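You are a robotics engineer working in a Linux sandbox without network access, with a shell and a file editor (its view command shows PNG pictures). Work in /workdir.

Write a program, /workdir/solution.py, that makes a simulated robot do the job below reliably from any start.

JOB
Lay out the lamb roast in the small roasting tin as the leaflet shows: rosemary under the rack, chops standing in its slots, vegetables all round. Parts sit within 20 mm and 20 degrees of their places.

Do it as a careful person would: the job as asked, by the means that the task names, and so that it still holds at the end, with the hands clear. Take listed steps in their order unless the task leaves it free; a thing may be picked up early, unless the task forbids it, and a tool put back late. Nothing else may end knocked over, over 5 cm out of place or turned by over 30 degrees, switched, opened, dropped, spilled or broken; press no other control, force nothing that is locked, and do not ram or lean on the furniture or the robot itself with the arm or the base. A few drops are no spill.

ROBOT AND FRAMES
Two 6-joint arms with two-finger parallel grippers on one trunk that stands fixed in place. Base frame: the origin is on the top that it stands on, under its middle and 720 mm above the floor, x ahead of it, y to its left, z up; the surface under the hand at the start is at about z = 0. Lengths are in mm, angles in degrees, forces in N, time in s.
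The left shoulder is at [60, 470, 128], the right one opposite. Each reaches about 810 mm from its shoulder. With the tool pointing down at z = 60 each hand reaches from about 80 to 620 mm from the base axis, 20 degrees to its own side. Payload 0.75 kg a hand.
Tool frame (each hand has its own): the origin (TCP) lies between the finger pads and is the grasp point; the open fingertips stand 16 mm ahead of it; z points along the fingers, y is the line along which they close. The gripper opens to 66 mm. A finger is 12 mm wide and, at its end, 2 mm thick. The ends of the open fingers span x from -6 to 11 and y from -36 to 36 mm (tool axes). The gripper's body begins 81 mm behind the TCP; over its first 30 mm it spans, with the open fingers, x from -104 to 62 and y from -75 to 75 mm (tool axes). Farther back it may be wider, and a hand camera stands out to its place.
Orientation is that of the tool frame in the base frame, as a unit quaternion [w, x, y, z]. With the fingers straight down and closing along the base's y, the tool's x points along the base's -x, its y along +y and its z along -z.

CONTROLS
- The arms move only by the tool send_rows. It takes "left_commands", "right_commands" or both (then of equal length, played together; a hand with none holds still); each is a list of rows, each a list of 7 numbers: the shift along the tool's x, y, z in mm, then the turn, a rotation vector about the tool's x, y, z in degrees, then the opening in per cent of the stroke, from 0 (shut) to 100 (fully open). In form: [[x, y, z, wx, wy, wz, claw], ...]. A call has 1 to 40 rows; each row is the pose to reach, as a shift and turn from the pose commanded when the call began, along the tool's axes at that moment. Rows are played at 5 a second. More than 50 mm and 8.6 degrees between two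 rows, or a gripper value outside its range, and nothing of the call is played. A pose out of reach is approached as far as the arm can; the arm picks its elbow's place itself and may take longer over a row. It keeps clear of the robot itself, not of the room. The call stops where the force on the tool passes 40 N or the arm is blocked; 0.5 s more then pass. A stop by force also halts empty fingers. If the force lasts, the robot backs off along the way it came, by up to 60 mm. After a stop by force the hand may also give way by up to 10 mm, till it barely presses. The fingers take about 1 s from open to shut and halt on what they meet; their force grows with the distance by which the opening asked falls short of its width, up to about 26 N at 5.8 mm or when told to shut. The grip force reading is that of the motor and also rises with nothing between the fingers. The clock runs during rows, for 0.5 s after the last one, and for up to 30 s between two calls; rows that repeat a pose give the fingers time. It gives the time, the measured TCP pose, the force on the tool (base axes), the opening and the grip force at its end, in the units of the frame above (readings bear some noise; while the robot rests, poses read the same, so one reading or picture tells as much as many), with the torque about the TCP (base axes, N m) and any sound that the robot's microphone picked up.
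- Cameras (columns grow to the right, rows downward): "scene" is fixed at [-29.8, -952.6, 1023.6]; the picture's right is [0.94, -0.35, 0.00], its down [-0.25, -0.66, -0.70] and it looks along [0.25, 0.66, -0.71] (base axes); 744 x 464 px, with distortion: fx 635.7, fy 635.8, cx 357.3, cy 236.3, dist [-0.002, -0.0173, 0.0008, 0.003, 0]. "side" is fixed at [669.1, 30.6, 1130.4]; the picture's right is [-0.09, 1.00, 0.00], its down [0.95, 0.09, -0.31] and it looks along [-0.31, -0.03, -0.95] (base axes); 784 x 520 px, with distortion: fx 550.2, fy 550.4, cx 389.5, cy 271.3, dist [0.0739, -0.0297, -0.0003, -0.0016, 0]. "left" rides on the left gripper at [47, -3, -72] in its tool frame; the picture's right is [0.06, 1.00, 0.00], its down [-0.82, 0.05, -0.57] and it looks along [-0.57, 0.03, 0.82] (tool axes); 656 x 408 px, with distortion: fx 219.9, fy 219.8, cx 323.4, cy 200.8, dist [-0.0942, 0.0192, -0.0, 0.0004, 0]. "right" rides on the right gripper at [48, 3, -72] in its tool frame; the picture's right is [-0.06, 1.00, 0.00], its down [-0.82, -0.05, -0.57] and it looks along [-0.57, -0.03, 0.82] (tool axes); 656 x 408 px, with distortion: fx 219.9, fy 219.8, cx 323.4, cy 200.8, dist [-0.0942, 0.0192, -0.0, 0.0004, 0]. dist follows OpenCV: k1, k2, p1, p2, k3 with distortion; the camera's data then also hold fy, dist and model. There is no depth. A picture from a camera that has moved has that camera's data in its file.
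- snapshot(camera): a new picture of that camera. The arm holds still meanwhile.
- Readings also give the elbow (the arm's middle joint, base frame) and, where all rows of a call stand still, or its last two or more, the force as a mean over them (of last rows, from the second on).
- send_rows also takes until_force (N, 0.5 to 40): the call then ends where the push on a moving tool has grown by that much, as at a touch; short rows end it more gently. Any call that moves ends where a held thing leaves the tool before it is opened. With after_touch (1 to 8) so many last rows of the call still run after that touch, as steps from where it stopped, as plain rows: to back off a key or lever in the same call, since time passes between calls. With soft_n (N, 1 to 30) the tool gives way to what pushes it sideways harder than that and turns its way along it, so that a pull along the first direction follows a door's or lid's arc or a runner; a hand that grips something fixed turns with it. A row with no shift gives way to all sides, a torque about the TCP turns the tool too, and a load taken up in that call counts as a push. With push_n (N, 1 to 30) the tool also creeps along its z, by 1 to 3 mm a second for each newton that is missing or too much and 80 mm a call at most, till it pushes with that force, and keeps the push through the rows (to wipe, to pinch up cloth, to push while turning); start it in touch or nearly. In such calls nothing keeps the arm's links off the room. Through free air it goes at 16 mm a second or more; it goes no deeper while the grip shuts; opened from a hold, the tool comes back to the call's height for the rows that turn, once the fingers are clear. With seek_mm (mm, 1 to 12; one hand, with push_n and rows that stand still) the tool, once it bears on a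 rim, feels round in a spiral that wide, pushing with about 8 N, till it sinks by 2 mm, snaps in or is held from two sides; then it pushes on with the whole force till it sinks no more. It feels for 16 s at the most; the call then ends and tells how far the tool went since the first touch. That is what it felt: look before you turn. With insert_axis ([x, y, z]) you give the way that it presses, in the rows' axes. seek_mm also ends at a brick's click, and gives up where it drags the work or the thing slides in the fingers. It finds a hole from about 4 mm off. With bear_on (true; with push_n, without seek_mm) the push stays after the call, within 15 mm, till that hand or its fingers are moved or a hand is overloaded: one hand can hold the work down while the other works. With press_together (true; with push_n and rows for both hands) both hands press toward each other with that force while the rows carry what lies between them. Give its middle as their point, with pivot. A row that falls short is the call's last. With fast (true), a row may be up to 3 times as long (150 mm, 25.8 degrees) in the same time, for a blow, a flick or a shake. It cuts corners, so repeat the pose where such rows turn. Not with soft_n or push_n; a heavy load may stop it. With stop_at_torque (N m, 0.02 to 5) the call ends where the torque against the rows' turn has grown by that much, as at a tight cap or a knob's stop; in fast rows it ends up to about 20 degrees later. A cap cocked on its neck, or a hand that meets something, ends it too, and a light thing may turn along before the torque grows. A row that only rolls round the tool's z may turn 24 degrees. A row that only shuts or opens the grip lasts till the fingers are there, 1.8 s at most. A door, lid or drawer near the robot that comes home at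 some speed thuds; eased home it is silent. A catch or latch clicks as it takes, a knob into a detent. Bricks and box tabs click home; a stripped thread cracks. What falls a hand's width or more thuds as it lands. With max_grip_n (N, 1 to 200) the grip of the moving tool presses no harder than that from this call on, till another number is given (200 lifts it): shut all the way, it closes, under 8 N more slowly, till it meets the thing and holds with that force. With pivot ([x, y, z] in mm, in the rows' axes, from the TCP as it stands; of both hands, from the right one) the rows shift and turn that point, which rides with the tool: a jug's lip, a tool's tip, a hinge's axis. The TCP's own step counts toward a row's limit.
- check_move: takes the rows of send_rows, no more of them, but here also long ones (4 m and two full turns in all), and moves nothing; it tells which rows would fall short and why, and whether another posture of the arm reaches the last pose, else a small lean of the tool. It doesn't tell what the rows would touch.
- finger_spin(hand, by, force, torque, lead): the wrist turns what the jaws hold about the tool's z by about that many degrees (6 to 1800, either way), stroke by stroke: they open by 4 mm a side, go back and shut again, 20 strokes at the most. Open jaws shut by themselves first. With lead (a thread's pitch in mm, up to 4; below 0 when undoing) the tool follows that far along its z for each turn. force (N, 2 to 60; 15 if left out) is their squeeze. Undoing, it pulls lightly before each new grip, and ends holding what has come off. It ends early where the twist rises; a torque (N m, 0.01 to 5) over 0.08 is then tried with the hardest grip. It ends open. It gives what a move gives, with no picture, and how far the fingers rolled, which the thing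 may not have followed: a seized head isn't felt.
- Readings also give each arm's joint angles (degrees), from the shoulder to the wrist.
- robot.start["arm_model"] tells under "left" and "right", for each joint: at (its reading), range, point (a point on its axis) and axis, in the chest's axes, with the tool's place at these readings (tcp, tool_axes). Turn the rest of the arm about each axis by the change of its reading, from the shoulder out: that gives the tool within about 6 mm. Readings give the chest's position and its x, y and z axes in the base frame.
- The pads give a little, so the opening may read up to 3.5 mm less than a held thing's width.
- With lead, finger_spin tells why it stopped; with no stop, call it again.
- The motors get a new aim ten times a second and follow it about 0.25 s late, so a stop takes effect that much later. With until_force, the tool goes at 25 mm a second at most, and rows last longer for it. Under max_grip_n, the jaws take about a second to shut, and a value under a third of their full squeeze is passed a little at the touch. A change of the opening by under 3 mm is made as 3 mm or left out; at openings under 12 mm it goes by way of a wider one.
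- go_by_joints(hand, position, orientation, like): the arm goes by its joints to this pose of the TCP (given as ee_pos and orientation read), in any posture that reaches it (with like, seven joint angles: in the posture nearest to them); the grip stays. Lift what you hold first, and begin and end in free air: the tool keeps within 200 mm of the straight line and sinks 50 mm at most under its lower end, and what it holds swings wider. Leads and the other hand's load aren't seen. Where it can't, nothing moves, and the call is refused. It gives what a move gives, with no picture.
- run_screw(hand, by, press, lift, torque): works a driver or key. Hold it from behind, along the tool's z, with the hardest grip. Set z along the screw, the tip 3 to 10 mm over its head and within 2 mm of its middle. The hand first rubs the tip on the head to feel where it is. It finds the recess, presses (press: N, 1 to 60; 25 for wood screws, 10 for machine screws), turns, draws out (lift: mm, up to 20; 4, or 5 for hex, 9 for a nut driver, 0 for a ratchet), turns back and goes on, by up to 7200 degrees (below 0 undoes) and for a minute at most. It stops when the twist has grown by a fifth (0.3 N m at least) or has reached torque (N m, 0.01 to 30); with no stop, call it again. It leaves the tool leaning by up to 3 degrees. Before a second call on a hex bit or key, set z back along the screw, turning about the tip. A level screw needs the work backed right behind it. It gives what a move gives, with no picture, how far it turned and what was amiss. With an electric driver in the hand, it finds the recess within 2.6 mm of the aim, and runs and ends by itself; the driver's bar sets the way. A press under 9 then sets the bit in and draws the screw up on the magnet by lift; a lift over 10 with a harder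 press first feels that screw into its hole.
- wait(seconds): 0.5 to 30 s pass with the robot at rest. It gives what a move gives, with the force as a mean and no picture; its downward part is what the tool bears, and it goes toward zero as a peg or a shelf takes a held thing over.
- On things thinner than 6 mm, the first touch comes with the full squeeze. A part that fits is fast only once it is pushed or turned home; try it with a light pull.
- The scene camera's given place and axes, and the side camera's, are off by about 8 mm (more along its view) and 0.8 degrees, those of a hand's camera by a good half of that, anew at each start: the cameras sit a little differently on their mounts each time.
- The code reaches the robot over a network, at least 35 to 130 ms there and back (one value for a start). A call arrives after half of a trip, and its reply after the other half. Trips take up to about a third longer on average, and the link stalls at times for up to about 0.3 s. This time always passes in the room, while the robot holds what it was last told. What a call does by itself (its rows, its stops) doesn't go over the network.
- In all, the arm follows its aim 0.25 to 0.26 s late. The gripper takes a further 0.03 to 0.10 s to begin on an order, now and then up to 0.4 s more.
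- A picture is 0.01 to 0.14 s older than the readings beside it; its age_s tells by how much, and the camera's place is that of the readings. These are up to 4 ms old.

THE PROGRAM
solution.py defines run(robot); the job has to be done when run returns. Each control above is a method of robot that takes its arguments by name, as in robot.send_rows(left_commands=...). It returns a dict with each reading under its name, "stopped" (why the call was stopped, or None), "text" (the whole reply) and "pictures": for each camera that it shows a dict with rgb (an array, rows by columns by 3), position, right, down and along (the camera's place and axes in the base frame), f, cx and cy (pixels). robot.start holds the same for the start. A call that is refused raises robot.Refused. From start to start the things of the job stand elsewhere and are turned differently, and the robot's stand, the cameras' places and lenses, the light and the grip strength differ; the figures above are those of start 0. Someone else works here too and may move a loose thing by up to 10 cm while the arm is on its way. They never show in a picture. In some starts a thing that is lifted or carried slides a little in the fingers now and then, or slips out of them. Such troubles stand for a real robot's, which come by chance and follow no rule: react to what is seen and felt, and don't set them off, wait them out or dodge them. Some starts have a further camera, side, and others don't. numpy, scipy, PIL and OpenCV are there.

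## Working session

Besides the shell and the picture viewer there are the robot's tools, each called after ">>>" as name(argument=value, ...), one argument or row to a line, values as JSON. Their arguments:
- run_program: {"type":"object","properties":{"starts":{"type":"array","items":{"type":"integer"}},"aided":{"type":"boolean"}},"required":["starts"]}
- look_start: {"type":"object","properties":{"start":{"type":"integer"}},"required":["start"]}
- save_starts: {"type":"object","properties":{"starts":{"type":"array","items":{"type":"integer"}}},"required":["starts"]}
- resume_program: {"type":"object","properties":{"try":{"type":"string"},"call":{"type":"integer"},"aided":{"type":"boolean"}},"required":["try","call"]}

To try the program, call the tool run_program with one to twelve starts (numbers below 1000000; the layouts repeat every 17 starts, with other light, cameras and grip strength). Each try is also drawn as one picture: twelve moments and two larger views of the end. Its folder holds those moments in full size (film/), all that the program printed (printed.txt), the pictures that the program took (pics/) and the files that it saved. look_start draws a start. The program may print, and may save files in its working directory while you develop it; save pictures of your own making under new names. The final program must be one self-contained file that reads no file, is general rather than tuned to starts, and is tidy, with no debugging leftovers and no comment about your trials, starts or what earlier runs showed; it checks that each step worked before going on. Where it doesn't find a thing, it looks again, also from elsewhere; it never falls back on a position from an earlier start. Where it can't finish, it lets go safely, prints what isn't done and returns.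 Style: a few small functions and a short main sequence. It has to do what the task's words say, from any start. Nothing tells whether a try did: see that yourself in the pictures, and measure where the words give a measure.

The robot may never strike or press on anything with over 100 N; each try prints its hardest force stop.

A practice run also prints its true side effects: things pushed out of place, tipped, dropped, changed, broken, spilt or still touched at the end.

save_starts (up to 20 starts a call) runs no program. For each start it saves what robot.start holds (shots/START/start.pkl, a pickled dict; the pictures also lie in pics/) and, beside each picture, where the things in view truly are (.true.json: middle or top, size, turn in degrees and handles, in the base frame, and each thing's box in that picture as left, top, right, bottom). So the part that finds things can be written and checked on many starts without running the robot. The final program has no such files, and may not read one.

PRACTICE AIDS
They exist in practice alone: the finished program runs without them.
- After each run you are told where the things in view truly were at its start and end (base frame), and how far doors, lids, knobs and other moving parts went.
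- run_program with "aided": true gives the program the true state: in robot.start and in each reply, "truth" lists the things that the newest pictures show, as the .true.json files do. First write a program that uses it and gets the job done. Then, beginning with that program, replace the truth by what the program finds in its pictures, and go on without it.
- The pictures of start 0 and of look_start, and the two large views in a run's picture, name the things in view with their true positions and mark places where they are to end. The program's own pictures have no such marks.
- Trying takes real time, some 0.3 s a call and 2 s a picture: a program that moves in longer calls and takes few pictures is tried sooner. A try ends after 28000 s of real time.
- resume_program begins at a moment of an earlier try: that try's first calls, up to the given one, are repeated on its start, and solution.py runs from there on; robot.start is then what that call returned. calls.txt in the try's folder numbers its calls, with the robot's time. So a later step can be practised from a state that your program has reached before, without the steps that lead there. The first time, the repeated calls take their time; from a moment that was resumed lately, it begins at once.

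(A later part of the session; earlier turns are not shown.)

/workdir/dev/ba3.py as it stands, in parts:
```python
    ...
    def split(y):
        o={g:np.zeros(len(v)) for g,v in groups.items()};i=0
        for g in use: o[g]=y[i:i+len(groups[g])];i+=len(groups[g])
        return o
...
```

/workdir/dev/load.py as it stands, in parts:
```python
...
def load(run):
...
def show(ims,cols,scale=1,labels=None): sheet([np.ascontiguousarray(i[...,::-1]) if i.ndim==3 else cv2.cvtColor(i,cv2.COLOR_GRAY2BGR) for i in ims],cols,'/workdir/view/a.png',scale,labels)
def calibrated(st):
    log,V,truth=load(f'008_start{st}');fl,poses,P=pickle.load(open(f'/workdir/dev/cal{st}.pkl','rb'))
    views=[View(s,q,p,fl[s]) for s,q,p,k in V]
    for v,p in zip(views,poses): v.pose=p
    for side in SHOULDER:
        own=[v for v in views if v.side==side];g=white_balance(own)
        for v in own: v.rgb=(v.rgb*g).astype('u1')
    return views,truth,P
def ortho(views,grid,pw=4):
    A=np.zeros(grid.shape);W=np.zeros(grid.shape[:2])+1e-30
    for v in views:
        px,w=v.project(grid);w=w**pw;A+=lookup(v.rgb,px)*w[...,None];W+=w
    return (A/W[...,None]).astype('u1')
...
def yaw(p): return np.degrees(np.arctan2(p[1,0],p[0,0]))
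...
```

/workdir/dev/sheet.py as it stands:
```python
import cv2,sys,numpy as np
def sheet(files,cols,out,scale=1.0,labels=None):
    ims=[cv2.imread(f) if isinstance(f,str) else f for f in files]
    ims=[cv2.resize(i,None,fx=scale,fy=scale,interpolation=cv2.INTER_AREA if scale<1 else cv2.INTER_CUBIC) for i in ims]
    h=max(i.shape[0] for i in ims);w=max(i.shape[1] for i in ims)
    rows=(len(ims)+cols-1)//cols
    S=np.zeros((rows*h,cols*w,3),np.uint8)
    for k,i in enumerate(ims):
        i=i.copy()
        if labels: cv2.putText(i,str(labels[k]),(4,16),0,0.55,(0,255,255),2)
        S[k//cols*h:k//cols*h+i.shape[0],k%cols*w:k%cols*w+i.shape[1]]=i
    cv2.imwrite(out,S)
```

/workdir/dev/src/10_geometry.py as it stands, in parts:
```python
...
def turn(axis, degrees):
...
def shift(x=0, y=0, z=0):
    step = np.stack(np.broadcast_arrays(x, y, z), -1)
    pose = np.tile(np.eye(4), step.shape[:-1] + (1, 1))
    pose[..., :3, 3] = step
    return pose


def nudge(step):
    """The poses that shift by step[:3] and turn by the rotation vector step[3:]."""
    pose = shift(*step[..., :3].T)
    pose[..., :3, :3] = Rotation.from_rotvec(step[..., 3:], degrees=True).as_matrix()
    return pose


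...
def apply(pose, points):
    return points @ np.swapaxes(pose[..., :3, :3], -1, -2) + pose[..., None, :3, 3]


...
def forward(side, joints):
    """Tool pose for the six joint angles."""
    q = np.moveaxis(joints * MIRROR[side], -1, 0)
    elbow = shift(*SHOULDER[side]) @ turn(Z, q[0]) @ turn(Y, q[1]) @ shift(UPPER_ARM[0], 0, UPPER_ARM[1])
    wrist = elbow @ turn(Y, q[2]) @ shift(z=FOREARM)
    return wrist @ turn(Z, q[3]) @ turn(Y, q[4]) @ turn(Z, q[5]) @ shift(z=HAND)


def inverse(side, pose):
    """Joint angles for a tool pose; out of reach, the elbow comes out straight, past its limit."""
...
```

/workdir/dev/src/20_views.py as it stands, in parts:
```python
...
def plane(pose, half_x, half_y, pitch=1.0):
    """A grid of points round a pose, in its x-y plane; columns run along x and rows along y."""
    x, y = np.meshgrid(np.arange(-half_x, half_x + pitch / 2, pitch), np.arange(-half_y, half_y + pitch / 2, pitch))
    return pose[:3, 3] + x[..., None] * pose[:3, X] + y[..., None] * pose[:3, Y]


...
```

```bash
cd /workdir/dev; cat src/30_parts.py src/40_finding.py src/probe_survey.py src/debug.py load.py build.py
```

```text
# ---------------------------------------------------------------- the parts' shapes

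def line(corners, step=4):
    """Evenly spaced points along a polyline, each with its direction: (n, 2, 3)."""
    corners = np.array(corners, float)
    way = np.r_[0, np.cumsum(length(np.diff(corners, axis=0)))]
    marks = np.linspace(0, way[-1], int(way[-1] / step) + 2)
    ends = np.stack([np.interp(marks, way, axis) for axis in corners.T], -1)
    pieces = np.diff(ends, axis=0)
    return np.stack([ends[:-1] + pieces / 2, pieces / length(pieces)[:, None]], 1)


def ring(half_x, half_y, radius, z, step=4):
    """A level rectangle with rounded corners; a circle where the radius equals the half sizes."""
    angles = np.radians(np.arange(2.5, 366, 5))
    way = np.c_[np.cos(angles), np.sin(angles)]
    return line(np.c_[np.sign(way) * [half_x - radius, half_y - radius] + radius * way, np.full(len(way), z)], step)


def at_x(x, outline, step=4):
    return line([(x, y, z) for y, z in outline], step)


def colouring(inside, outside=np.zeros((0, 3))):
    """Points with a weight each: positive where a part's hue belongs, negative where it does not."""
    return np.r_[np.c_[inside, np.full(len(inside), 1 / len(inside))],
                 np.c_[outside, np.full(len(outside), -1 / max(1, len(outside)))]]


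@dataclass(eq=False)
class Kind:
    """A kind of part, in a frame under its middle as it is to stand."""
    name: str
    count: int
    edges: np.ndarray                   # sharp edges and wires, as from line()
    body: np.ndarray                    # points on its surface
    coloured: np.ndarray                # as from colouring()
    hue: tuple                          # its hue and by how much that may differ; None for bare metal
    share: float                        # how much of it shows that hue at the least
    least: float                        # the least belief that counts as having found it
    level: float                        # height of its clearest outline as it lies
    symmetry: int                       # equal turns about z that leave it looking the same
    convex: bool = False                # known by its silhouette too
    rests: list = field(default_factory=lambda: [np.eye(4)])        # how it may lie on a flat top
    lookalikes: list = field(default_factory=list)                  # other poses that it is taken for


def tin_kind():
    edges = np.r_[ring(177, 137, 35, 44, 10), ring(167.7, 127.7, 26, 45, 10)]
    walls = [ring(160 + k, 120 + k, 18 + k, z) for k, z in ((0, 4), (2, 14), (4, 24), (6, 34), (8, 44), (17, 44))]
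    return Kind("tin", 1, edges, np.concatenate(walls)[:, 0], colouring(edges[:, 0]), None, 0.1, 0.45, 45, 2)


def rack_kind():
    arch = [(-38, 22), (-38, 50), (-32, 56), (32, 56), (38, 50), (38, 22)]
    wires = [at_x(x, wire, 6) for x in np.linspace(-77.5, 77.5, 6)
             for wire in (arch, [(-38, 39), (38, 39)], [(-38, 20), (38, 20)])]
    wires = np.concatenate(wires + [line([(-77.5, y, 22), (77.5, y, 22)], 6) for y in (-38, -17, 0, 17, 38)])
    return Kind("rack", 1, wires, wires[:, 0], colouring(wires[::3, 0]), None, 0.5, 0.21, 21, 2,
                lookalikes=[shift(x, y) for x, y in ((31, 0), (-31, 0), (15, 0), (-15, 0), (0, 19), (0, -19))])


def chop_kind():
    meat = [(-15, 62), (-18, 68), (-24, 53), (-28, 33), (-27, 5), (-23, 0), (22, 0), (27, 2), (28, 9), (23, 11),
            (20, 27), (13, 37), (-2, 48), (-11, 58)]
    fat = [(29, 9), (28, 23), (21, 36), (7, 48), (-3, 58), (-13, 69)]
    bone = np.array([(-19, 68), (-16, 83), (-11, 98), (-6, 108), (-3, 115)])
    sides = [at_x(0, bone + offset) for offset in ((-4.3, 1.3), (4.3, -1.3))]
    edges = np.concatenate([at_x(-11, meat), at_x(-11, fat)] + sides)
    body = [at_x(x, meat[1:8] + fat) for x in (-11, -4, 4, 11)] + sides + [at_x(x, bone) for x in (-4.5, 4.5)]
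    red = at_x(-11, [(-20, 50), (-22, 6), (18, 6), (13, 26), (-12, 45), (-8, 15), (5, 18)], 8)[:, 0]
    return Kind("chop", 5, edges, np.concatenate(body)[:, 0], colouring(red), (355, 14), 0.6, 0.36, 22, 1,
                rests=[shift(-58, 0, 11) @ turn(Y, 90)])


def sprig_kind():
    stalk = line([(-55, 4, 4), (-35, -1, 4), (-5, -6, 4), (25, -2, 4), (52, 6, 4)])
    stem, leafy = stalk[:4], stalk[5:]
    needles = [np.stack([leafy[:, 0] + [0, 5 * side, 1], leafy[:, 1] @ turn(Z, -15 * side)[:3, :3]], 1)
               for side in (-1, 1)]
    green, body, round_it = (np.concatenate([leafy[:, 0] + [0, y, z] for y in (-width, width)])
                             for width, z in ((3.5, 1), (8, 4), (16, 0)))
    plain = np.concatenate([round_it] + [stem[:2, 0], [(60, 8, 4), (63, 9, 4)]] * 4)
    over, back = shift(0, -6, 9) @ turn(X, 180), shift(17, -6) @ turn(Z, 180)
    return Kind("sprig", 2, np.concatenate([stem] * 3 + needles), np.r_[stalk[:, 0], body], colouring(green, plain),
                (80, 30), 1, 0.1, 5, 1, lookalikes=[over, back, back @ over])


def vegetable_kind(name, count, hue, share, rings, inner=None):
    """A round piece from its rings, bottom to top; or a hollow one with an inner rim."""
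    body, top = np.concatenate(rings)[:, 0], rings[-1]
    height = top[0, 0, Z]
    tilts = [shift(z=height / 2) @ turn(Z, way) @ turn(Y, 40) @ turn(Z, -way) @ shift(z=-height / 2)
             for way in range(0, 360, 72)]
    if inner is None:
        return Kind(name, count, top, body, colouring(body[::3] * [.92, .92, 1]), hue, share, 0.48, height, 24, True,
                    lookalikes=tilts)
    return Kind(name, count, np.r_[top, inner], body, colouring(top[:, 0] * [.88, .88, 1]), hue, share, 0.5, height, 4,
                True, lookalikes=tilts)


def circles(*profile):
    return [ring(radius, radius, radius, z, 6) for radius, z in profile]


TIN, RACK, CHOP, SPRIG = tin_kind(), rack_kind(), chop_kind(), sprig_kind()
POTATO = vegetable_kind("potato", 4, (58, 18), 0.15, circles((20, 0), (22.3, 5), (23, 12), (22.3, 19), (20, 24)))
TOMATO = vegetable_kind("tomato", 4, (14, 13), 0.3, circles((12, 0), (18, 4), (22, 10), (23.5, 18), (24, 28)))
ONION = vegetable_kind("onion", 2, (325, 20), 0.3, circles((22, 0), (24, 8), (24, 15), (24, 22)))
PEPPER = vegetable_kind("pepper", 2, (72, 18), 0.5, [ring(23.3, 23.3, 16.5, z, 5) for z in (0, 7, 14, 20)],
                        ring(18, 18, 11, 20, 5))
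KINDS = TIN, CHOP, PEPPER, ONION, TOMATO, POTATO, SPRIG, RACK


@dataclass(eq=False)
class Part:
    kind: Kind
    pose: np.ndarray
    belief: float = 0

    @property
    def points(self):
        return apply(self.pose, self.kind.body)

    @property
    def middle(self):
        return self.points.mean(0)


# ---------------------------------------------------------------- finding the parts

def edge_field(image, pitch):
    """Edge strength (0 to 1) as a complex number whose phase is twice the angle across the edge."""
    soft = cv2.GaussianBlur(np.sqrt(image.astype(np.float32)), (0, 0), max(0.6, 0.5 / pitch))
    slope = (cv2.Sobel(soft, -1, 1, 0) + 1j * cv2.Sobel(soft, -1, 0, 1)) / (8 * pitch)
    energy = (np.abs(slope) ** 2).sum(-1).astype(np.float32)
    doubled = (slope ** 2).sum(-1) / (0.6 * energy + cv2.GaussianBlur(energy, (0, 0), 3 / pitch) + 0.02)
    return np.dstack([doubled.real, doubled.imag]).astype(np.float32)


def hue_match(image, hue, pitch):
    """How well (0 to 1) a kind's hue shows near each pixel; for bare metal, how well any edge does."""
    if hue is None:
        return ndimage.maximum_filter(length(edge_field(image, pitch)), 1 + 2 * round(2.5 / pitch)) / 1.5
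    hsv = cv2.cvtColor(image.astype(np.float32), cv2.COLOR_RGB2HSV)
    off = (hsv[..., 0] - hue[0] + 180) % 360 - 180
    match = np.exp(-(off / hue[1]) ** 4) * np.clip(hsv[..., 1] / 0.2 - 0.4, 0, 1)
    return ndimage.maximum_filter(cv2.GaussianBlur(match, (0, 0), 1 / pitch), 1 + 2 * round(2.5 / pitch))


def across(directions):
    """The edge field's value that an edge along each 2-d direction gives."""
    x, y = directions[..., 0], directions[..., 1]
    return np.stack([y * y - x * x, -2 * x * y], -1) / (x * x + y * y + 1e-6)[..., None]


def belief(kind, edges, colour):
    return edges * np.clip(colour / kind.share, 0, 1) ** 2


def seeds(kind, views, centre, half_x, half_y, count, pitch=2.0):
    """The likeliest poses of a kind in a region, by matching its outline to the views seen from above."""
    found = []
    for support in (0,) if kind in (TIN, RACK) else (0, 12):
        grid = plane(shift(*centre[:2], support + kind.level), half_x, half_y, pitch)
        total, weights = np.zeros(grid.shape, np.float32), np.full(grid.shape[:2], 0.02, np.float32)
        for view in views:
            pixels, quality = view.project(grid)
            image = lookup(view.rgb, pixels)
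            quality = ndimage.minimum_filter(quality, 3) ** 2
            total += np.dstack([edge_field(image, pitch), hue_match(image, kind.hue, pitch)]) * quality[..., None]
            weights += quality
        layers = cv2.split(cv2.GaussianBlur(total / weights[..., None], (0, 0), 1))
        size = length(kind.body - kind.body.mean(0)).max()
        yaws = np.arange(0, 360 / kind.symmetry, 15 if kind.symmetry > 4 else 350 / size)
        poses = np.concatenate([turn(Z, yaws) @ rest for rest in kind.rests])
        scores = []
        for pose in poses:
            real, imaginary, colour = (cv2.filter2D(layer, -1, stamp, borderType=cv2.BORDER_CONSTANT)
                                       for layer, stamp in zip(layers, template(kind, pose, pitch)))
            scores.append(belief(kind, real + imaginary, colour))
        scores = np.array(scores)
        best, which = scores.max(0), scores.argmax(0)
        peaks = np.argwhere(best == ndimage.maximum_filter(best, 11))
        found += [(best[i, j], shift(*grid[i, j, :2], support) @ poses[which[i, j]]) for i, j in peaks if best[i, j] > 0.02]
    chosen = []
    for _, pose in sorted(found, key=lambda pair: -pair[0]):
        if len(chosen) < count and all(length(pose[:2, 3] - other[:2, 3]) > 25 for other in chosen):
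            chosen.append(pose)
    return chosen


def template(kind, pose, pitch):
    """What a kind's outline and colour look like from above: three filter kernels."""
    points, directions = apply(pose, kind.edges[:, 0]), kind.edges[:, 1] @ pose[:3, :3].T
    level = np.abs(points[:, Z] - kind.level) < 12
    reach = int((length(points[:, :2]).max() + 15) / pitch)
    stamps = np.zeros((2 * reach + 1, 2 * reach + 1, 3), np.float32)

    def cells(spots):
        return tuple(np.round(spots[:, 1::-1] / pitch).astype(int).T + reach)

    np.add.at(stamps[..., :2], cells(points[level]), across(directions[level]) / level.sum())
    np.add.at(stamps[..., 2], cells(apply(pose, kind.coloured[:, :3])), kind.coloured[:, 3])
    return cv2.split(stamps)


class Closeup:
    """A view's picture of one part, as a camera aimed straight at it would take it."""

    def __init__(self, view, kind, middle, radius):
        self.pitch = max(0.7, radius / 130)
        sight = middle - view.pose[:3, 3]
        self.distance = length(sight)
        aim = shift(*middle)
        aim[:3, :3] = Rotation.align_vectors([sight], [[0, 0, 1]])[0].as_matrix()
        self.to_camera, self.radius = np.linalg.inv(aim), radius
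        pixels, quality = view.project(plane(aim, radius, radius, self.pitch))
        self.image = lookup(view.rgb, pixels)
        seen = ndimage.minimum_filter(quality > 0, 5)
        self.weight = np.minimum(300 / self.distance, 2) ** 2
        self.layers = np.dstack([edge_field(self.image, self.pitch), hue_match(self.image, kind.hue, self.pitch), seen]) * seen[..., None]
        self.layers = self.layers.astype(np.float32)

    def pixels(self, poses, points):
        local = apply((self.to_camera @ poses).astype(np.float32), points.astype(np.float32))
        return (local[..., :2] / (1 + local[..., 2:] / self.distance) + self.radius) / self.pitch

    def judge(self, kind, poses, blur):
        """For each pose: mean edge agreement, mean hue match and the share that is in view."""
        layers = cv2.GaussianBlur(self.layers, (0, 0), blur / self.pitch)
        spots = self.pixels(poses, kind.edges[:, 0])
        wanted = across(self.pixels(poses, kind.edges.sum(1)) - spots)
        if kind.convex:
            angles = np.linspace(0, 2 * np.pi, 32, endpoint=False)
            ways = np.c_[np.cos(angles), np.sin(angles)].astype(np.float32)
            body = self.pixels(poses, kind.body)
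            outmost = (ways @ body.transpose(0, 2, 1)).argmax(-1)
            spots = np.concatenate([spots, np.take_along_axis(body, outmost[..., None], 1)], 1)
            wanted = np.concatenate([wanted, np.broadcast_to(-across(ways), (len(poses), 32, 2))], 1)
        values = lookup(layers, spots)
        colour = lookup(layers, self.pixels(poses, kind.coloured[:, :3]))[..., 2] @ kind.coloured[:, 3]
        return np.stack([(values[..., :2] * wanted).sum(-1).mean(1), colour, values[..., 3].mean(1)])


def fit(kind, pose, views, spread):
    """Adjust a pose within a spread (shifts and turns in base axes) till the outline suits the views.

    Returns the part there, with the belief that edges and colour give it.
    """
    middle = apply(pose, kind.body).mean(0)
    radius = length(kind.body - kind.body.mean(0)).max() + 3 * spread[0] + 5
    quality = [view.project(apply(pose, kind.body)[None])[1].mean() for view in views]
    closeups = [Closeup(views[k], kind, middle, radius) for k in np.argsort(quality)[::-1][:6] if quality[k] > 0.03]
    if not closeups:
        return Part(kind, pose)
    spread, random = np.array(spread, float), np.random.default_rng(0)
    mean, scatter = np.zeros(6), np.eye(6)
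    for blur in np.geomspace(max(1.5, spread[0] / 1.5), 0.7, 12):
        tries = np.r_[[mean], random.multivariate_normal(mean, scatter, 160)]
        poses = shift(*middle) @ nudge(tries * spread) @ shift(*-middle) @ pose
        edges, colour, seen = sum(closeup.weight * closeup.judge(kind, poses, blur) for closeup in closeups)
        score = (edges + 0.3 * kind.share * colour) / (seen[0] + 1e-6) - 0.002 * (tries ** 2).sum(1)
        elite = tries[np.argsort(score)[-16:]]
        mean, scatter = elite.mean(0), 0.75 * np.cov(elite.T) + 0.25 * scatter
    return Part(kind, poses[0], belief(kind, edges[0] / (seen[0] + 0.05), colour[0] / (seen[0] + 0.05)))


def locate(kind, pose, views):
    """Fit a part that lies near a pose, also in the poses that it may be taken for."""
    spread = (3, 3, 4, 10, 10, 8) if kind.convex else (3, 3, 3, 0, 0, 1.5 if kind is TIN else 4)
    part = fit(kind, pose, views, spread)
    if 0.4 < part.belief / kind.least < 1.5 or kind is SPRIG:
        others = [fit(kind, (pose if kind.convex else part.pose) @ change, views, spread) for change in kind.lookalikes]
        return max([part] + [other for other in others if other.belief > 1.06 * part.belief], key=lambda p: p.belief)
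    return part


def find_parts(views):
    """All parts that the views show, at most as many of each kind as the job has."""
    parts = []

    def free(point):
        return all(length((point - other.middle)[:2]) > 35 for other in parts if other.kind is not TIN)

    for kind in KINDS:
        found = 0
        for pose in seeds(kind, views, (345, -70), 345, 760, kind.count + 5):
            if found < kind.count and free(Part(kind, pose).middle):
                part = locate(kind, pose, views)
                DBG2.append(part)
                if part.belief > kind.least and free(part.middle):
                    parts.append(part)
                    found += 1
    return parts
DBG2=[]
SURVEY = np.array([[54, 28, 46, 9, 100, 128], [31, 37, 29, 5, 116, 77], [55, 7, 76, 6, 111, -74], [68, -18, 114, -42, 64, -80],
                   [50, 9, 81, -38, 102, -110], [19, -23, 114, -27, 66, -150], [-15, 17, 63, 5, 95, 138], [-34, 15, 67, 10, 83, 152],
                   [-44, -30, 113, 3, 85, 93], [-22, -21, 108, 2, 112, -18]], float)
PARK = np.array([0, -25, 100, 0, 105, 0.])
class Arm:
    def __init__(self, robot, side):
        self.robot, self.side, self.reading = robot, side, robot.start
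        self.command = forward(side, self.joints)
    @property
    def joints(self):
        return np.delete(self.reading[self.side + "_joint angles"], 2)
    def swing(self, goal):
        start = inverse(self.side, self.command)
        for n in itertools.count(1):
            path = forward(self.side, np.linspace(start, goal, n + 1))
            steps = step_between(path[:-1], path[1:])
            if length(steps[:, :3]).max() < 45 and length(steps[:, 3:]).max() < 8.3: break
        path = np.concatenate([path[1:], path[-1:], path[-1:], path[-1:]])
        for k in range(0, len(path), 40):
            rows = [[*s, 100] for s in step_between(self.command, path[k:k + 40]).tolist()]
            self.reading = self.robot.send_rows(**{self.side + "_commands": rows})
            self.command = path[k:k + 40][-1]
            if self.reading["stopped"]: print("stopped", self.reading["stopped"])
def run(robot):
    L, R = Arm(robot, "left"), Arm(robot, "right")
    R.swing(PARK)
    for arm in (L, R):
        for q in SURVEY:
            arm.swing(q); robot.snapshot(camera=arm.side)
        arm.swing(PARK)


import pickle as _pickle, time as _time, traceback as _tb
class _Log:
    def __init__(s, robot):
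        s.r = robot; s.start = robot.start; s.Refused = robot.Refused; s.log = [("start", {}, s.strip(robot.start))]
    def strip(s, o):
        return {k: ({c: {a: b for a, b in p.items() if a != "rgb"} for c, p in v.items()} if k == "pictures" else v) for k, v in o.items()}
    def __getattr__(s, name):
        def call(**kw):
            o = getattr(s.r, name)(**kw); s.log.append((name, kw, s.strip(o))); return o
        return call
_run = run
def run(robot):
    global _LOG
    _LOG = r = _Log(robot); t = _time.process_time()
    try: _run(r)
    except Exception: print(_tb.format_exc()[-900:])
    finally:
        _pickle.dump(r.log, open("log.pkl", "wb")); print("calls", len(r.log), "cpu", round(_time.process_time() - t))
import pickle,sys,time,os
os.environ['OMP_NUM_THREADS']='1';os.environ['OPENBLAS_NUM_THREADS']='1'
import glob
for _f in sorted(glob.glob('/workdir/dev/src/[0-9]*.py')): exec(compile(open(_f).read(),_f,'exec'))
from sheet import sheet
np.set_printoptions(precision=1,suppress=True,linewidth=200)
def load(run):
    log=pickle.load(open(f'/workdir/runs/{run}/log.pkl','rb'));V=[];truth={};files=[f for f in sorted(glob.glob(f'/workdir/runs/{run}/pics/*.png'),key=lambda f:int(f.split('/')[-1].split('_')[0])) if '/000_' not in f]
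    for k,(name,kw,o) in enumerate(log):
        if 'left_ee_pos' in o: last=o
        for t in o.get('truth',[]): truth[t['name'],tuple(t['centre'])]=t
        if name=='snapshot':
            side=kw['camera'];p=dict(o['pictures'][side],rgb=cv2.imread(files[len(V)])[...,::-1].copy())
            V.append((side,np.delete(last[side+'_joint angles'],2),p,k))
    return log,V,list(truth.values())
def show(ims,cols,scale=1,labels=None): sheet([np.ascontiguousarray(i[...,::-1]) if i.ndim==3 else cv2.cvtColor(i,cv2.COLOR_GRAY2BGR) for i in ims],cols,'/workdir/view/a.png',scale,labels)
def calibrated(st):
    log,V,truth=load(f'008_start{st}');fl,poses,P=pickle.load(open(f'/workdir/dev/cal{st}.pkl','rb'))
    views=[View(s,q,p,fl[s]) for s,q,p,k in V]
    for v,p in zip(views,poses): v.pose=p
    for side in SHOULDER:
        own=[v for v in views if v.side==side];g=white_balance(own)
        for v in own: v.rgb=(v.rgb*g).astype('u1')
    return views,truth,P
def ortho(views,grid,pw=4):
    A=np.zeros(grid.shape);W=np.zeros(grid.shape[:2])+1e-30
    for v in views:
        px,w=v.project(grid);w=w**pw;A+=lookup(v.rgb,px)*w[...,None];W+=w
    return (A/W[...,None]).astype('u1')
def crop(v,c,half=42,pitch=.4):
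    c=np.array(c,float);w=c-v.pose[:3,3];w/=length(w);r=np.cross(w,[0,0,1.]);r/=length(r);P=shift(*c);P[:3,:3]=np.c_[r,np.cross(w,r),w]
    g=plane(P,half,half,pitch);px,q=v.project(g);return cv2.remap(v.rgb,px.astype('f4'),None,cv2.INTER_CUBIC),P,np.degrees(np.arccos(-w[2]))
def best(views,c,n):
    q=np.array([v.project(np.array([[c]],float))[1][0,0] for v in views]);return [views[i] for i in np.argsort(-q)[:n] if q[i]>0]
def overlay(kind,pose,views,n=2,size=200):
    out=[];mid=apply(pose,kind.body).mean(0);r=length(kind.body-kind.body.mean(0)).max()+10
    q=[v.project(apply(pose,kind.body)[None])[1].mean() for v in views]
    for k in np.argsort(q)[::-1][:n]:
        c=Closeup(views[k],kind,mid,r);s=size/c.image.shape[0];im=cv2.resize(c.image,(size,size),interpolation=cv2.INTER_CUBIC)
        P=c.pixels(pose,kind.edges[:,0])
        for p in P: cv2.circle(im,tuple(int(round(a)) for a in ((p+.5)*s-.5)*4),3,(0,255,255),-1,shift=2)
        if kind.convex: cv2.polylines(im,[cv2.convexHull((((c.pixels(pose,kind.body)+.5)*s-.5)*4).round().astype('i4'))],True,(255,0,255),1,shift=2)
        out.append(im)
    return out
def yaw(p): return np.degrees(np.arctan2(p[1,0],p[0,0]))
def tilt(p): return np.degrees(np.arccos(np.clip(p[2,2],-1,1)))
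import sys
open('/workdir/solution.py','w').write(''.join(open('/workdir/dev/src/'+n+'.py').read() for n in sys.argv[1:]).rstrip()+'\n')
```

```bash
cd /workdir; ls runs | head -40; ls runs/008_start0 runs/008_start0/pics | head -60; ls view start0/pics; cat runs/008_start0/calls.txt | head -20
```

```text
002_start1
003_start0
004_start0
005_start2
006_start0
006_start12
006_start9
007_start9
008_start0
008_start1
008_start10
008_start11
008_start12
008_start13
008_start14
008_start15
008_start16
008_start2
008_start3
008_start4
008_start5
008_start6
008_start7
008_start8
008_start9
009_start26
009_start27
009_start28
009_start29
009_start30
009_start31
009_start32
009_start33
runs/008_start0:
calls.txt
film
film.png
log.pkl
pics
printed.txt
solution.py

runs/008_start0/pics:
000_left.json
000_left.png
000_right.json
000_right.png
000_scene.json
000_scene.png
000_side.json
000_side.png
004_left.json
004_left.png
006_left.json
006_left.png
009_left.json
009_left.png
011_left.json
011_left.png
014_left.json
014_left.png
016_left.json
016_left.png
020_left.json
020_left.png
022_left.json
022_left.png
025_left.json
025_left.png
027_left.json
027_left.png
031_right.json
031_right.png
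034_right.json
034_right.png
037_right.json
037_right.png
039_right.json
039_right.png
042_right.json
042_right.png
044_right.json
044_right.png
048_right.json
048_right.png
050_right.json
050_right.png
053_right.json
053_right.png
055_right.json
055_right.png
start0/pics:
000_left.json
000_left.png
000_right.json
000_right.png
000_scene.json
000_scene.png
000_side.json
000_side.png

view:
a.png
b.png
1 3.6 s send_rows
2 6.6 s send_rows
3 6.7 s snapshot
4 8.9 s send_rows
5 9.0 s snapshot
6 14.6 s send_rows
7 14.7 s snapshot
8 17.7 s send_rows
9 17.8 s snapshot
10 20.2 s send_rows
11 20.3 s snapshot
12 22.5 s send_rows
13 22.6 s snapshot
14 31.2 s send_rows
15 32.6 s send_rows
16 32.7 s snapshot
17 35.0 s send_rows
18 35.1 s snapshot
19 37.7 s send_rows
20 37.8 s snapshot
```

View /workdir/start0/pics/000_side.png

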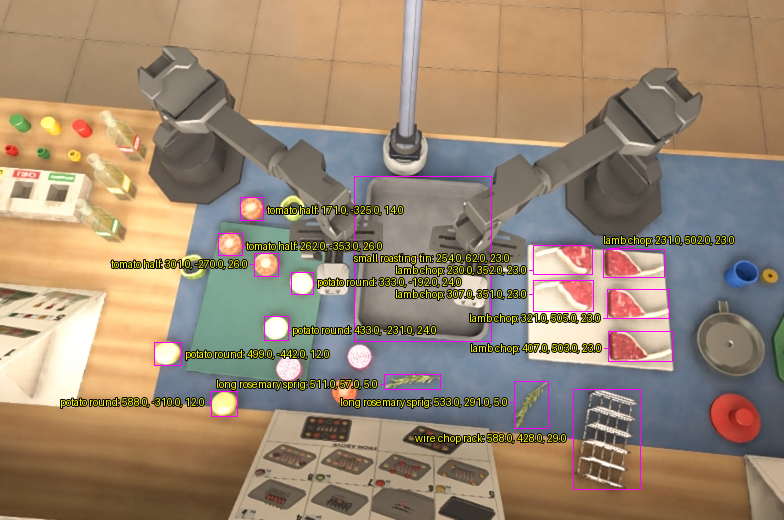

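View /workdir/start0/pics/000_scene.png

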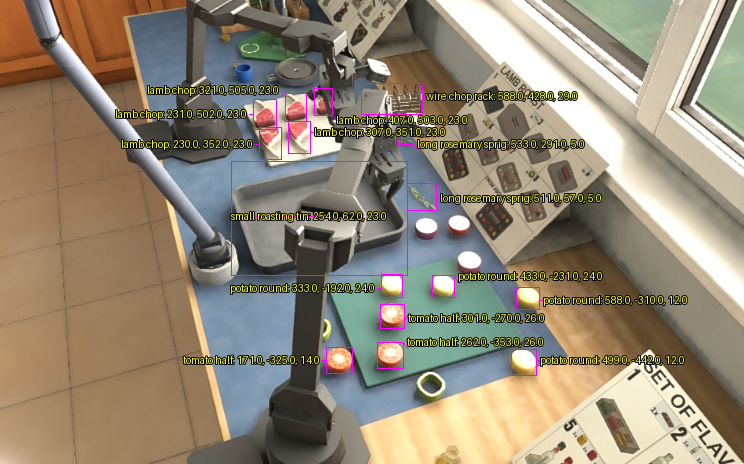

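```bash
cd /workdir/dev; cat > t.py <<'E'
exec(open('load.py').read())
def rd(o,side):
    P=shift(*o[side+'_ee_pos']);w,x,y,z=o[side+'_orientation'];P[:3,:3]=Rotation.from_quat([x,y,z,w]).as_matrix();return P
for st in (0,5):
  log=pickle.load(open(f'/workdir/runs/008_start{st}/log.pkl','rb'))
  for hyp in ('cmd','meas','measpos'):
    side='left';last=log[0][2];C=forward(side,np.delete(last[side+'_joint angles'],2));print(hyp)
    for name,kw,o in log[1:]:
        if name=='send_rows':
            if side+'_commands' in kw:
                r=np.array(kw[side+'_commands'][-1][:6])
                if hyp!='cmd':
                    M=C[:3,:3].T@rd(last,side)[:3,:3];r=np.r_[M@r[:3],M@r[3:] if hyp=='meas' else r[3:]]
                C=C@nudge(r)
                print('  ',np.round(inverse(side,C)-np.delete(o[side+'_joint angles'],2),2),C[:3,3]-o[side+'_ee_pos'],o['stopped'])
            last=o
print(log[2][2]['text'])
E
sed -i 's/precision=1/precision=2/' load.py; python t.py
```

```text
cmd
   [ 0.1  0.4 -0.3  0.2  0.1  0.4] [-0.48 -2.24 -1.77] None
   [ 0.5  0.7 -1.1 -0.6  0.6 -0.1] [-0.32 -2.9  -1.55] None
   [ 0.1 -0.7  0.3  0.2  0.  -0.1] [-2.23  1.05  3.06] None
   [-0.3 -0.3  0.1  0.3 -0.3 -0.6] [0.66 0.61 1.39] None
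   [-0.1  0.7 -0.9 -0.   0.5 -0.4] [ 2.23 -1.75 -0.01] None
   [ 0.1  0.1 -0.4 -0.5  0.5 -0.3] [0.87 1.22 2.42] None
   [ 0.33  0.12 -0.86 -1.08  0.19  0.48] [1.84 0.98 3.32] None
   [ 0.4 -0.1 -0.6 -1.1 -0.1  0.5] [1.99 0.44 3.75] None
   [ 0.8 -1.8 -0.  -1.1 -0.4  0.8] [-0.44 -3.41 14.99] None
   [ 1.3 -0.8 -0.1 -1.7  0.1  1.2] [-1.45 -0.73  4.  ] None
   [ 1.2 -0.  -0.9 -0.9  0.3  1. ] [ 2.06 -0.31  3.87] None
   [ 1.3 -0.2 -0.7 -1.1 -0.1  1.3] [ 1.67 -0.9   4.5 ] None
meas
   [ 0.08  0.23 -0.01  0.27 -0.14  0.35] [-0.63 -2.2  -1.67] None
   [ 0.52  1.26 -2.34 -0.56  1.3   0.  ] [-0.06 -3.27 -0.52] None
   [-0.12 -0.97  0.29  0.85 -0.8  -0.13] [-1.74 -1.22  4.32] None
   [-0.87 -0.44 -0.31  1.59 -1.05 -2.48] [ 0.98 -1.32  2.86] None
   [-0.44  0.8  -1.87  1.12  0.76 -1.48] [ 2.31 -3.34  1.55] None
   [-0.19  0.55 -1.26  0.75  1.27 -1.77] [ 1.03 -0.39  2.88] None
   [ 0.48  0.58 -1.41 -1.05  1.02 -0.18] [ 1.66 -0.36  2.52] None
   [ 0.54  0.46 -1.3  -1.04  0.9  -0.15] [ 1.81 -0.93  2.85] None
   [ 1.04 -0.91 -0.89 -1.35  0.92  0.46] [-0.01 -4.64 11.54] None
   [ 0.8  -0.05 -1.55 -1.01  1.75 -0.25] [-1.1  -0.86  8.38] None
   [-0.12 -0.25 -2.12  0.54  1.16 -1.45] [ 2.54 -0.49 10.88] None
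   [-0.28 -0.4  -2.22  0.35  0.41 -1.28] [ 2.41  0.27 13.01] None
measpos
   [ 0.11  0.37 -0.28  0.2   0.1   0.41] [-0.63 -2.2  -1.67] None
   [ 0.52  1.21 -2.26 -0.57  1.24 -0.02] [-0.06 -3.27 -0.52] None
   [ 0.23 -0.22 -0.57  0.25  0.38  0.08] [-1.74 -1.22  4.32] None
   [-0.21  0.03 -0.48  0.36 -0.06 -0.7 ] [ 0.98 -1.32  2.86] None
   [ 0.04  0.95 -1.54 -0.03  0.89 -0.53] [ 2.31 -3.34  1.55] None
   [ 0.45  0.23 -0.59 -0.62  0.72  0.01] [ 1.03 -0.39  2.88] None
   [ 0.49 -0.02 -0.48 -1.1  -0.04  0.62] [ 1.66 -0.36  2.52] None
   [ 0.57 -0.26 -0.19 -1.12 -0.37  0.64] [ 1.81 -0.93  2.85] None
   [ 0.97 -1.98  0.92 -1.13 -1.16  0.83] [-0.01 -4.64 11.54] None
   [ 1.4  -0.66 -1.04 -1.72  0.89  1.34] [-1.1  -0.86  8.38] None
   [ 1.28  0.16 -2.37 -0.85  1.61  1.14] [ 2.54 -0.49 10.88] None
   [ 0.99  0.37 -2.82 -1.1   1.45  0.99] [ 2.41  0.27 13.01] None
cmd
   [ 0.2  0.   0.3  0.1 -0.1  0.2] [-1.38 -1.14 -1.67] None
   [ 0.5 -0.1  0.6 -0.5 -0.5  0.1] [-0.62 -3.1  -1.65] None
   [ 0.1 -0.9  0.4  0.3 -0.2 -0.1] [-2.83  0.85  3.06] None
   [-0.3 -0.5  0.2  0.3 -0.5 -0.7] [0.26 0.61 1.29] None
   [ 0.   0.5 -0.5 -0.2  0.4 -0.3] [ 1.53 -0.75 -0.71] None
   [-0.  -0.2  0.2 -0.5 -0.2  0.1] [0.57 0.92 0.92] None
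   [ 0.53  0.12 -0.76 -0.88  0.29  0.48] [ 2.24 -0.72  2.92] None
   [ 0.5 -0.2 -0.3 -0.9 -0.1  0.6] [ 1.29 -0.96  2.35] None
   [ 0.8 -1.7 -0.  -1.1 -0.6  0.9] [ 0.56 -3.71 13.99] None
   [ 1.4 -0.8 -0.3 -1.5  0.1  1.2] [-0.25 -1.33  5.2 ] None
   [ 1.   0.2 -0.8 -0.8  0.4  0.8] [1.96 0.19 3.27] None
   [ 0.9 -0.2 -0.7 -0.8  0.   0.6] [ 1.47 -0.9   5.1 ] None
meas
   [ 0.17 -0.05  0.37  0.15 -0.19  0.16] [-1.25 -1.12 -1.57] None
   [ 0.5   0.14  0.04 -0.5  -0.17  0.13] [-0.48 -3.09 -1.07] None
   [-0.36 -0.9   0.02  1.23 -0.1  -0.27] [-2.54  0.04  5.13] None
   [-0.99 -0.47 -0.79  2.14 -0.26 -3.32] [0.38 0.14 3.57] None
   [-0.55  0.84 -1.9   0.96  1.55 -1.8 ] [ 1.08 -0.44  1.7 ] None
   [-0.24  0.47 -0.92  0.23  1.31 -1.23] [0.26 1.21 1.75] None
   [ 0.7   0.57 -1.35 -1.51  1.18 -0.02] [ 1.45 -0.05  2.16] None
   [ 0.65  0.41 -1.13 -1.47  1.05  0.08] [ 0.5  -0.31  1.51] None
   [ 0.97 -0.6  -1.35 -1.82  1.13  0.74] [ 0.06 -2.98 10.98] None
   [ 0.54 -0.07 -1.92 -0.97  1.67 -0.45] [-0.83  0.61 10.64] None
   [-1.11  0.3  -2.39  0.74  1.88 -2.12] [ 1.54  2.08 11.36] None
   [-1.66 -0.27 -2.48  1.22  1.09 -2.63] [ 1.15  2.05 14.47] None
measpos
   [ 0.19  0.03  0.23  0.1  -0.06  0.19] [-1.25 -1.12 -1.57] None
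   [ 0.49  0.12  0.08 -0.49 -0.2   0.12] [-0.48 -3.09 -1.07] None
   [ 0.13 -0.68 -0.3   0.33  0.27 -0.01] [-2.54  0.04  5.13] None
   [-0.29 -0.45 -0.28  0.44 -0.17 -1.01] [0.38 0.14 3.57] None
   [ 0.02  0.4  -0.82 -0.25  0.75 -0.55] [ 1.08 -0.44  1.7 ] None
   [-0.04 -0.28  0.1  -0.45 -0.06 -0.03] [0.26 1.21 1.75] None
   [ 0.42 -0.05 -0.36 -0.87  0.07  0.35] [ 1.45 -0.05  2.16] None
   [ 0.39 -0.38  0.12 -0.89 -0.34  0.47] [ 0.5  -0.31  1.51] None
   [ 0.68 -1.79  0.71 -1.06 -1.19  0.68] [ 0.06 -2.98 10.98] None
   [ 0.89 -0.49 -1.56 -1.4   1.07  0.74] [-0.83  0.61 10.64] None
   [ 0.56  0.36 -2.48 -0.93  1.93  0.38] [ 1.54  2.08 11.36] None
   [ 0.12  0.23 -2.88 -0.8   1.76 -0.18] [ 1.15  2.05 14.47] None
clock: 6.2
left_ee_pos: [331.8, 46.6, 252.8]
left_orientation: [-0.076, -0.585, 0.806, -0.052]
left_force: [-7.6, 9.1, -5.7]
left_mean force: [-6.29, 8.65, -5.42]
left_ft_torque: [-0.18, -0.09, 0.06]
left_finger_gap: 65.9
left_grasp_force: 0.0
left_joint angles: [53.8, 28.0, 0.0, 45.7, 8.9, 100.1, 127.8]
left_elbow: [174.2, 314.0, 365.0]
right_ee_pos: [277.9, -471.8, 303.2]
right_orientation: [0.004, 0.001, 1.0, 0.006]
right_force: [3.9, 1.0, 2.5]
right_mean force: [4.39, 0.32, 2.94]
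right_ft_torque: [-0.05, -0.21, 0.01]
right_finger_gap: 65.9
right_grasp_force: 0.1
right_joint angles: [-1.1, -25.1, 0.0, 100.0, 0.7, 104.7, -0.8]
right_elbow: [-12.9, -468.9, 425.2]
left joints allow a turn about the tool's z of: [300.0, -40.0]
chest position: [0.1, 0.1, 127.8]
chest axes: [[1.0, 0.0, 0.0], [0.0, 1.0, 0.0], [0.0, 0.0, 1.0]]
```

```bash
cd /workdir/dev
cat > t.py <<'E'
exec(open('load.py').read())
np.set_printoptions(precision=0)
ims=[]
for st in range(17):
    P=pickle.load(open(f'parts{st}.pkl','rb'))
    f=lambda n:' '.join('(%d,%d,%d|%d)'%(*apply(p,np.array([[0,0,58 if n=='chop' else 0.]]))[0],yaw(p@turn(Y,-90)) if n=='chop' else yaw(p)) for k,p,b in P if k==n)
    print(st,'T',f('tin'),'R',f('rack'),'S',f('sprig'),'C',' '.join(f('chop').split()[:0]))
for st in (2,4,7,10,13,16):
    views,truth,P=calibrated(st)
    g=plane(shift(345,-50,8)@turn(Z,-90)@turn(X,180),850,380,2.2)
    ims.append(ortho(views,g))
show(ims,2,1,[str(s) for s in (2,4,7,10,13,16)])
E
python t.py
```

```text
0 T (254,64,3|1) R (587,437,-1|168) S (533,298,1|-33) (512,61,4|-74) C 
1 T (297,-15,1|177) R (582,267,-2|107) S (126,270,2|46) (524,17,0|76) C 
2 T (229,-218,-2|1) R (553,112,1|170) S (485,-204,0|-31) (537,-22,4|177) C 
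3 T (300,-58,-1|3) R (570,366,-4|0) S (126,152,-1|-105) (431,233,10|-91) C 
4 T (339,74,1|89) R (556,379,1|103) S (388,366,13|-84) (442,371,14|-84) C 
5 T (347,64,0|90) R (599,422,1|162) S (430,406,12|0) (127,226,0|-68) C 
6 T (347,62,1|90) R (602,412,-1|33) S (111,161,2|-137) (444,363,13|-88) C 
7 T (351,-130,0|94) R (601,179,-3|25) S (398,138,12|-89) (530,-228,3|83) C 
8 T (387,-82,-3|177) R (554,274,-4|108) S (383,99,0|-163) (420,196,9|-176) C 
9 T (283,27,0|9) R (540,374,-2|45) S (403,309,11|-90) (552,166,0|99) C 
10 T (333,-55,-1|89) R (593,341,-5|132) S (73,255,1|61) (442,251,9|-88) C 
11 T (310,44,1|82) R (604,356,-4|170) S (554,474,3|137) (409,282,13|-159) C 
12 T (340,-22,2|90) R (576,203,0|11) S (531,24,0|-119) (396,250,12|92) C 
13 T (354,24,0|1) R (587,359,-3|127) S (433,245,11|-89) (107,200,1|104) C 
14 T (324,53,-3|89) R (526,254,-4|94) S (46,281,0|108) (549,464,-2|-46) C 
15 T (339,-88,-1|90) R (505,283,-3|56) S (352,167,12|-90) (585,134,0|157) C 
16 T (299,-13,-1|84) R (585,357,-3|165) S (356,270,8|83) (511,87,0|67) C 
```

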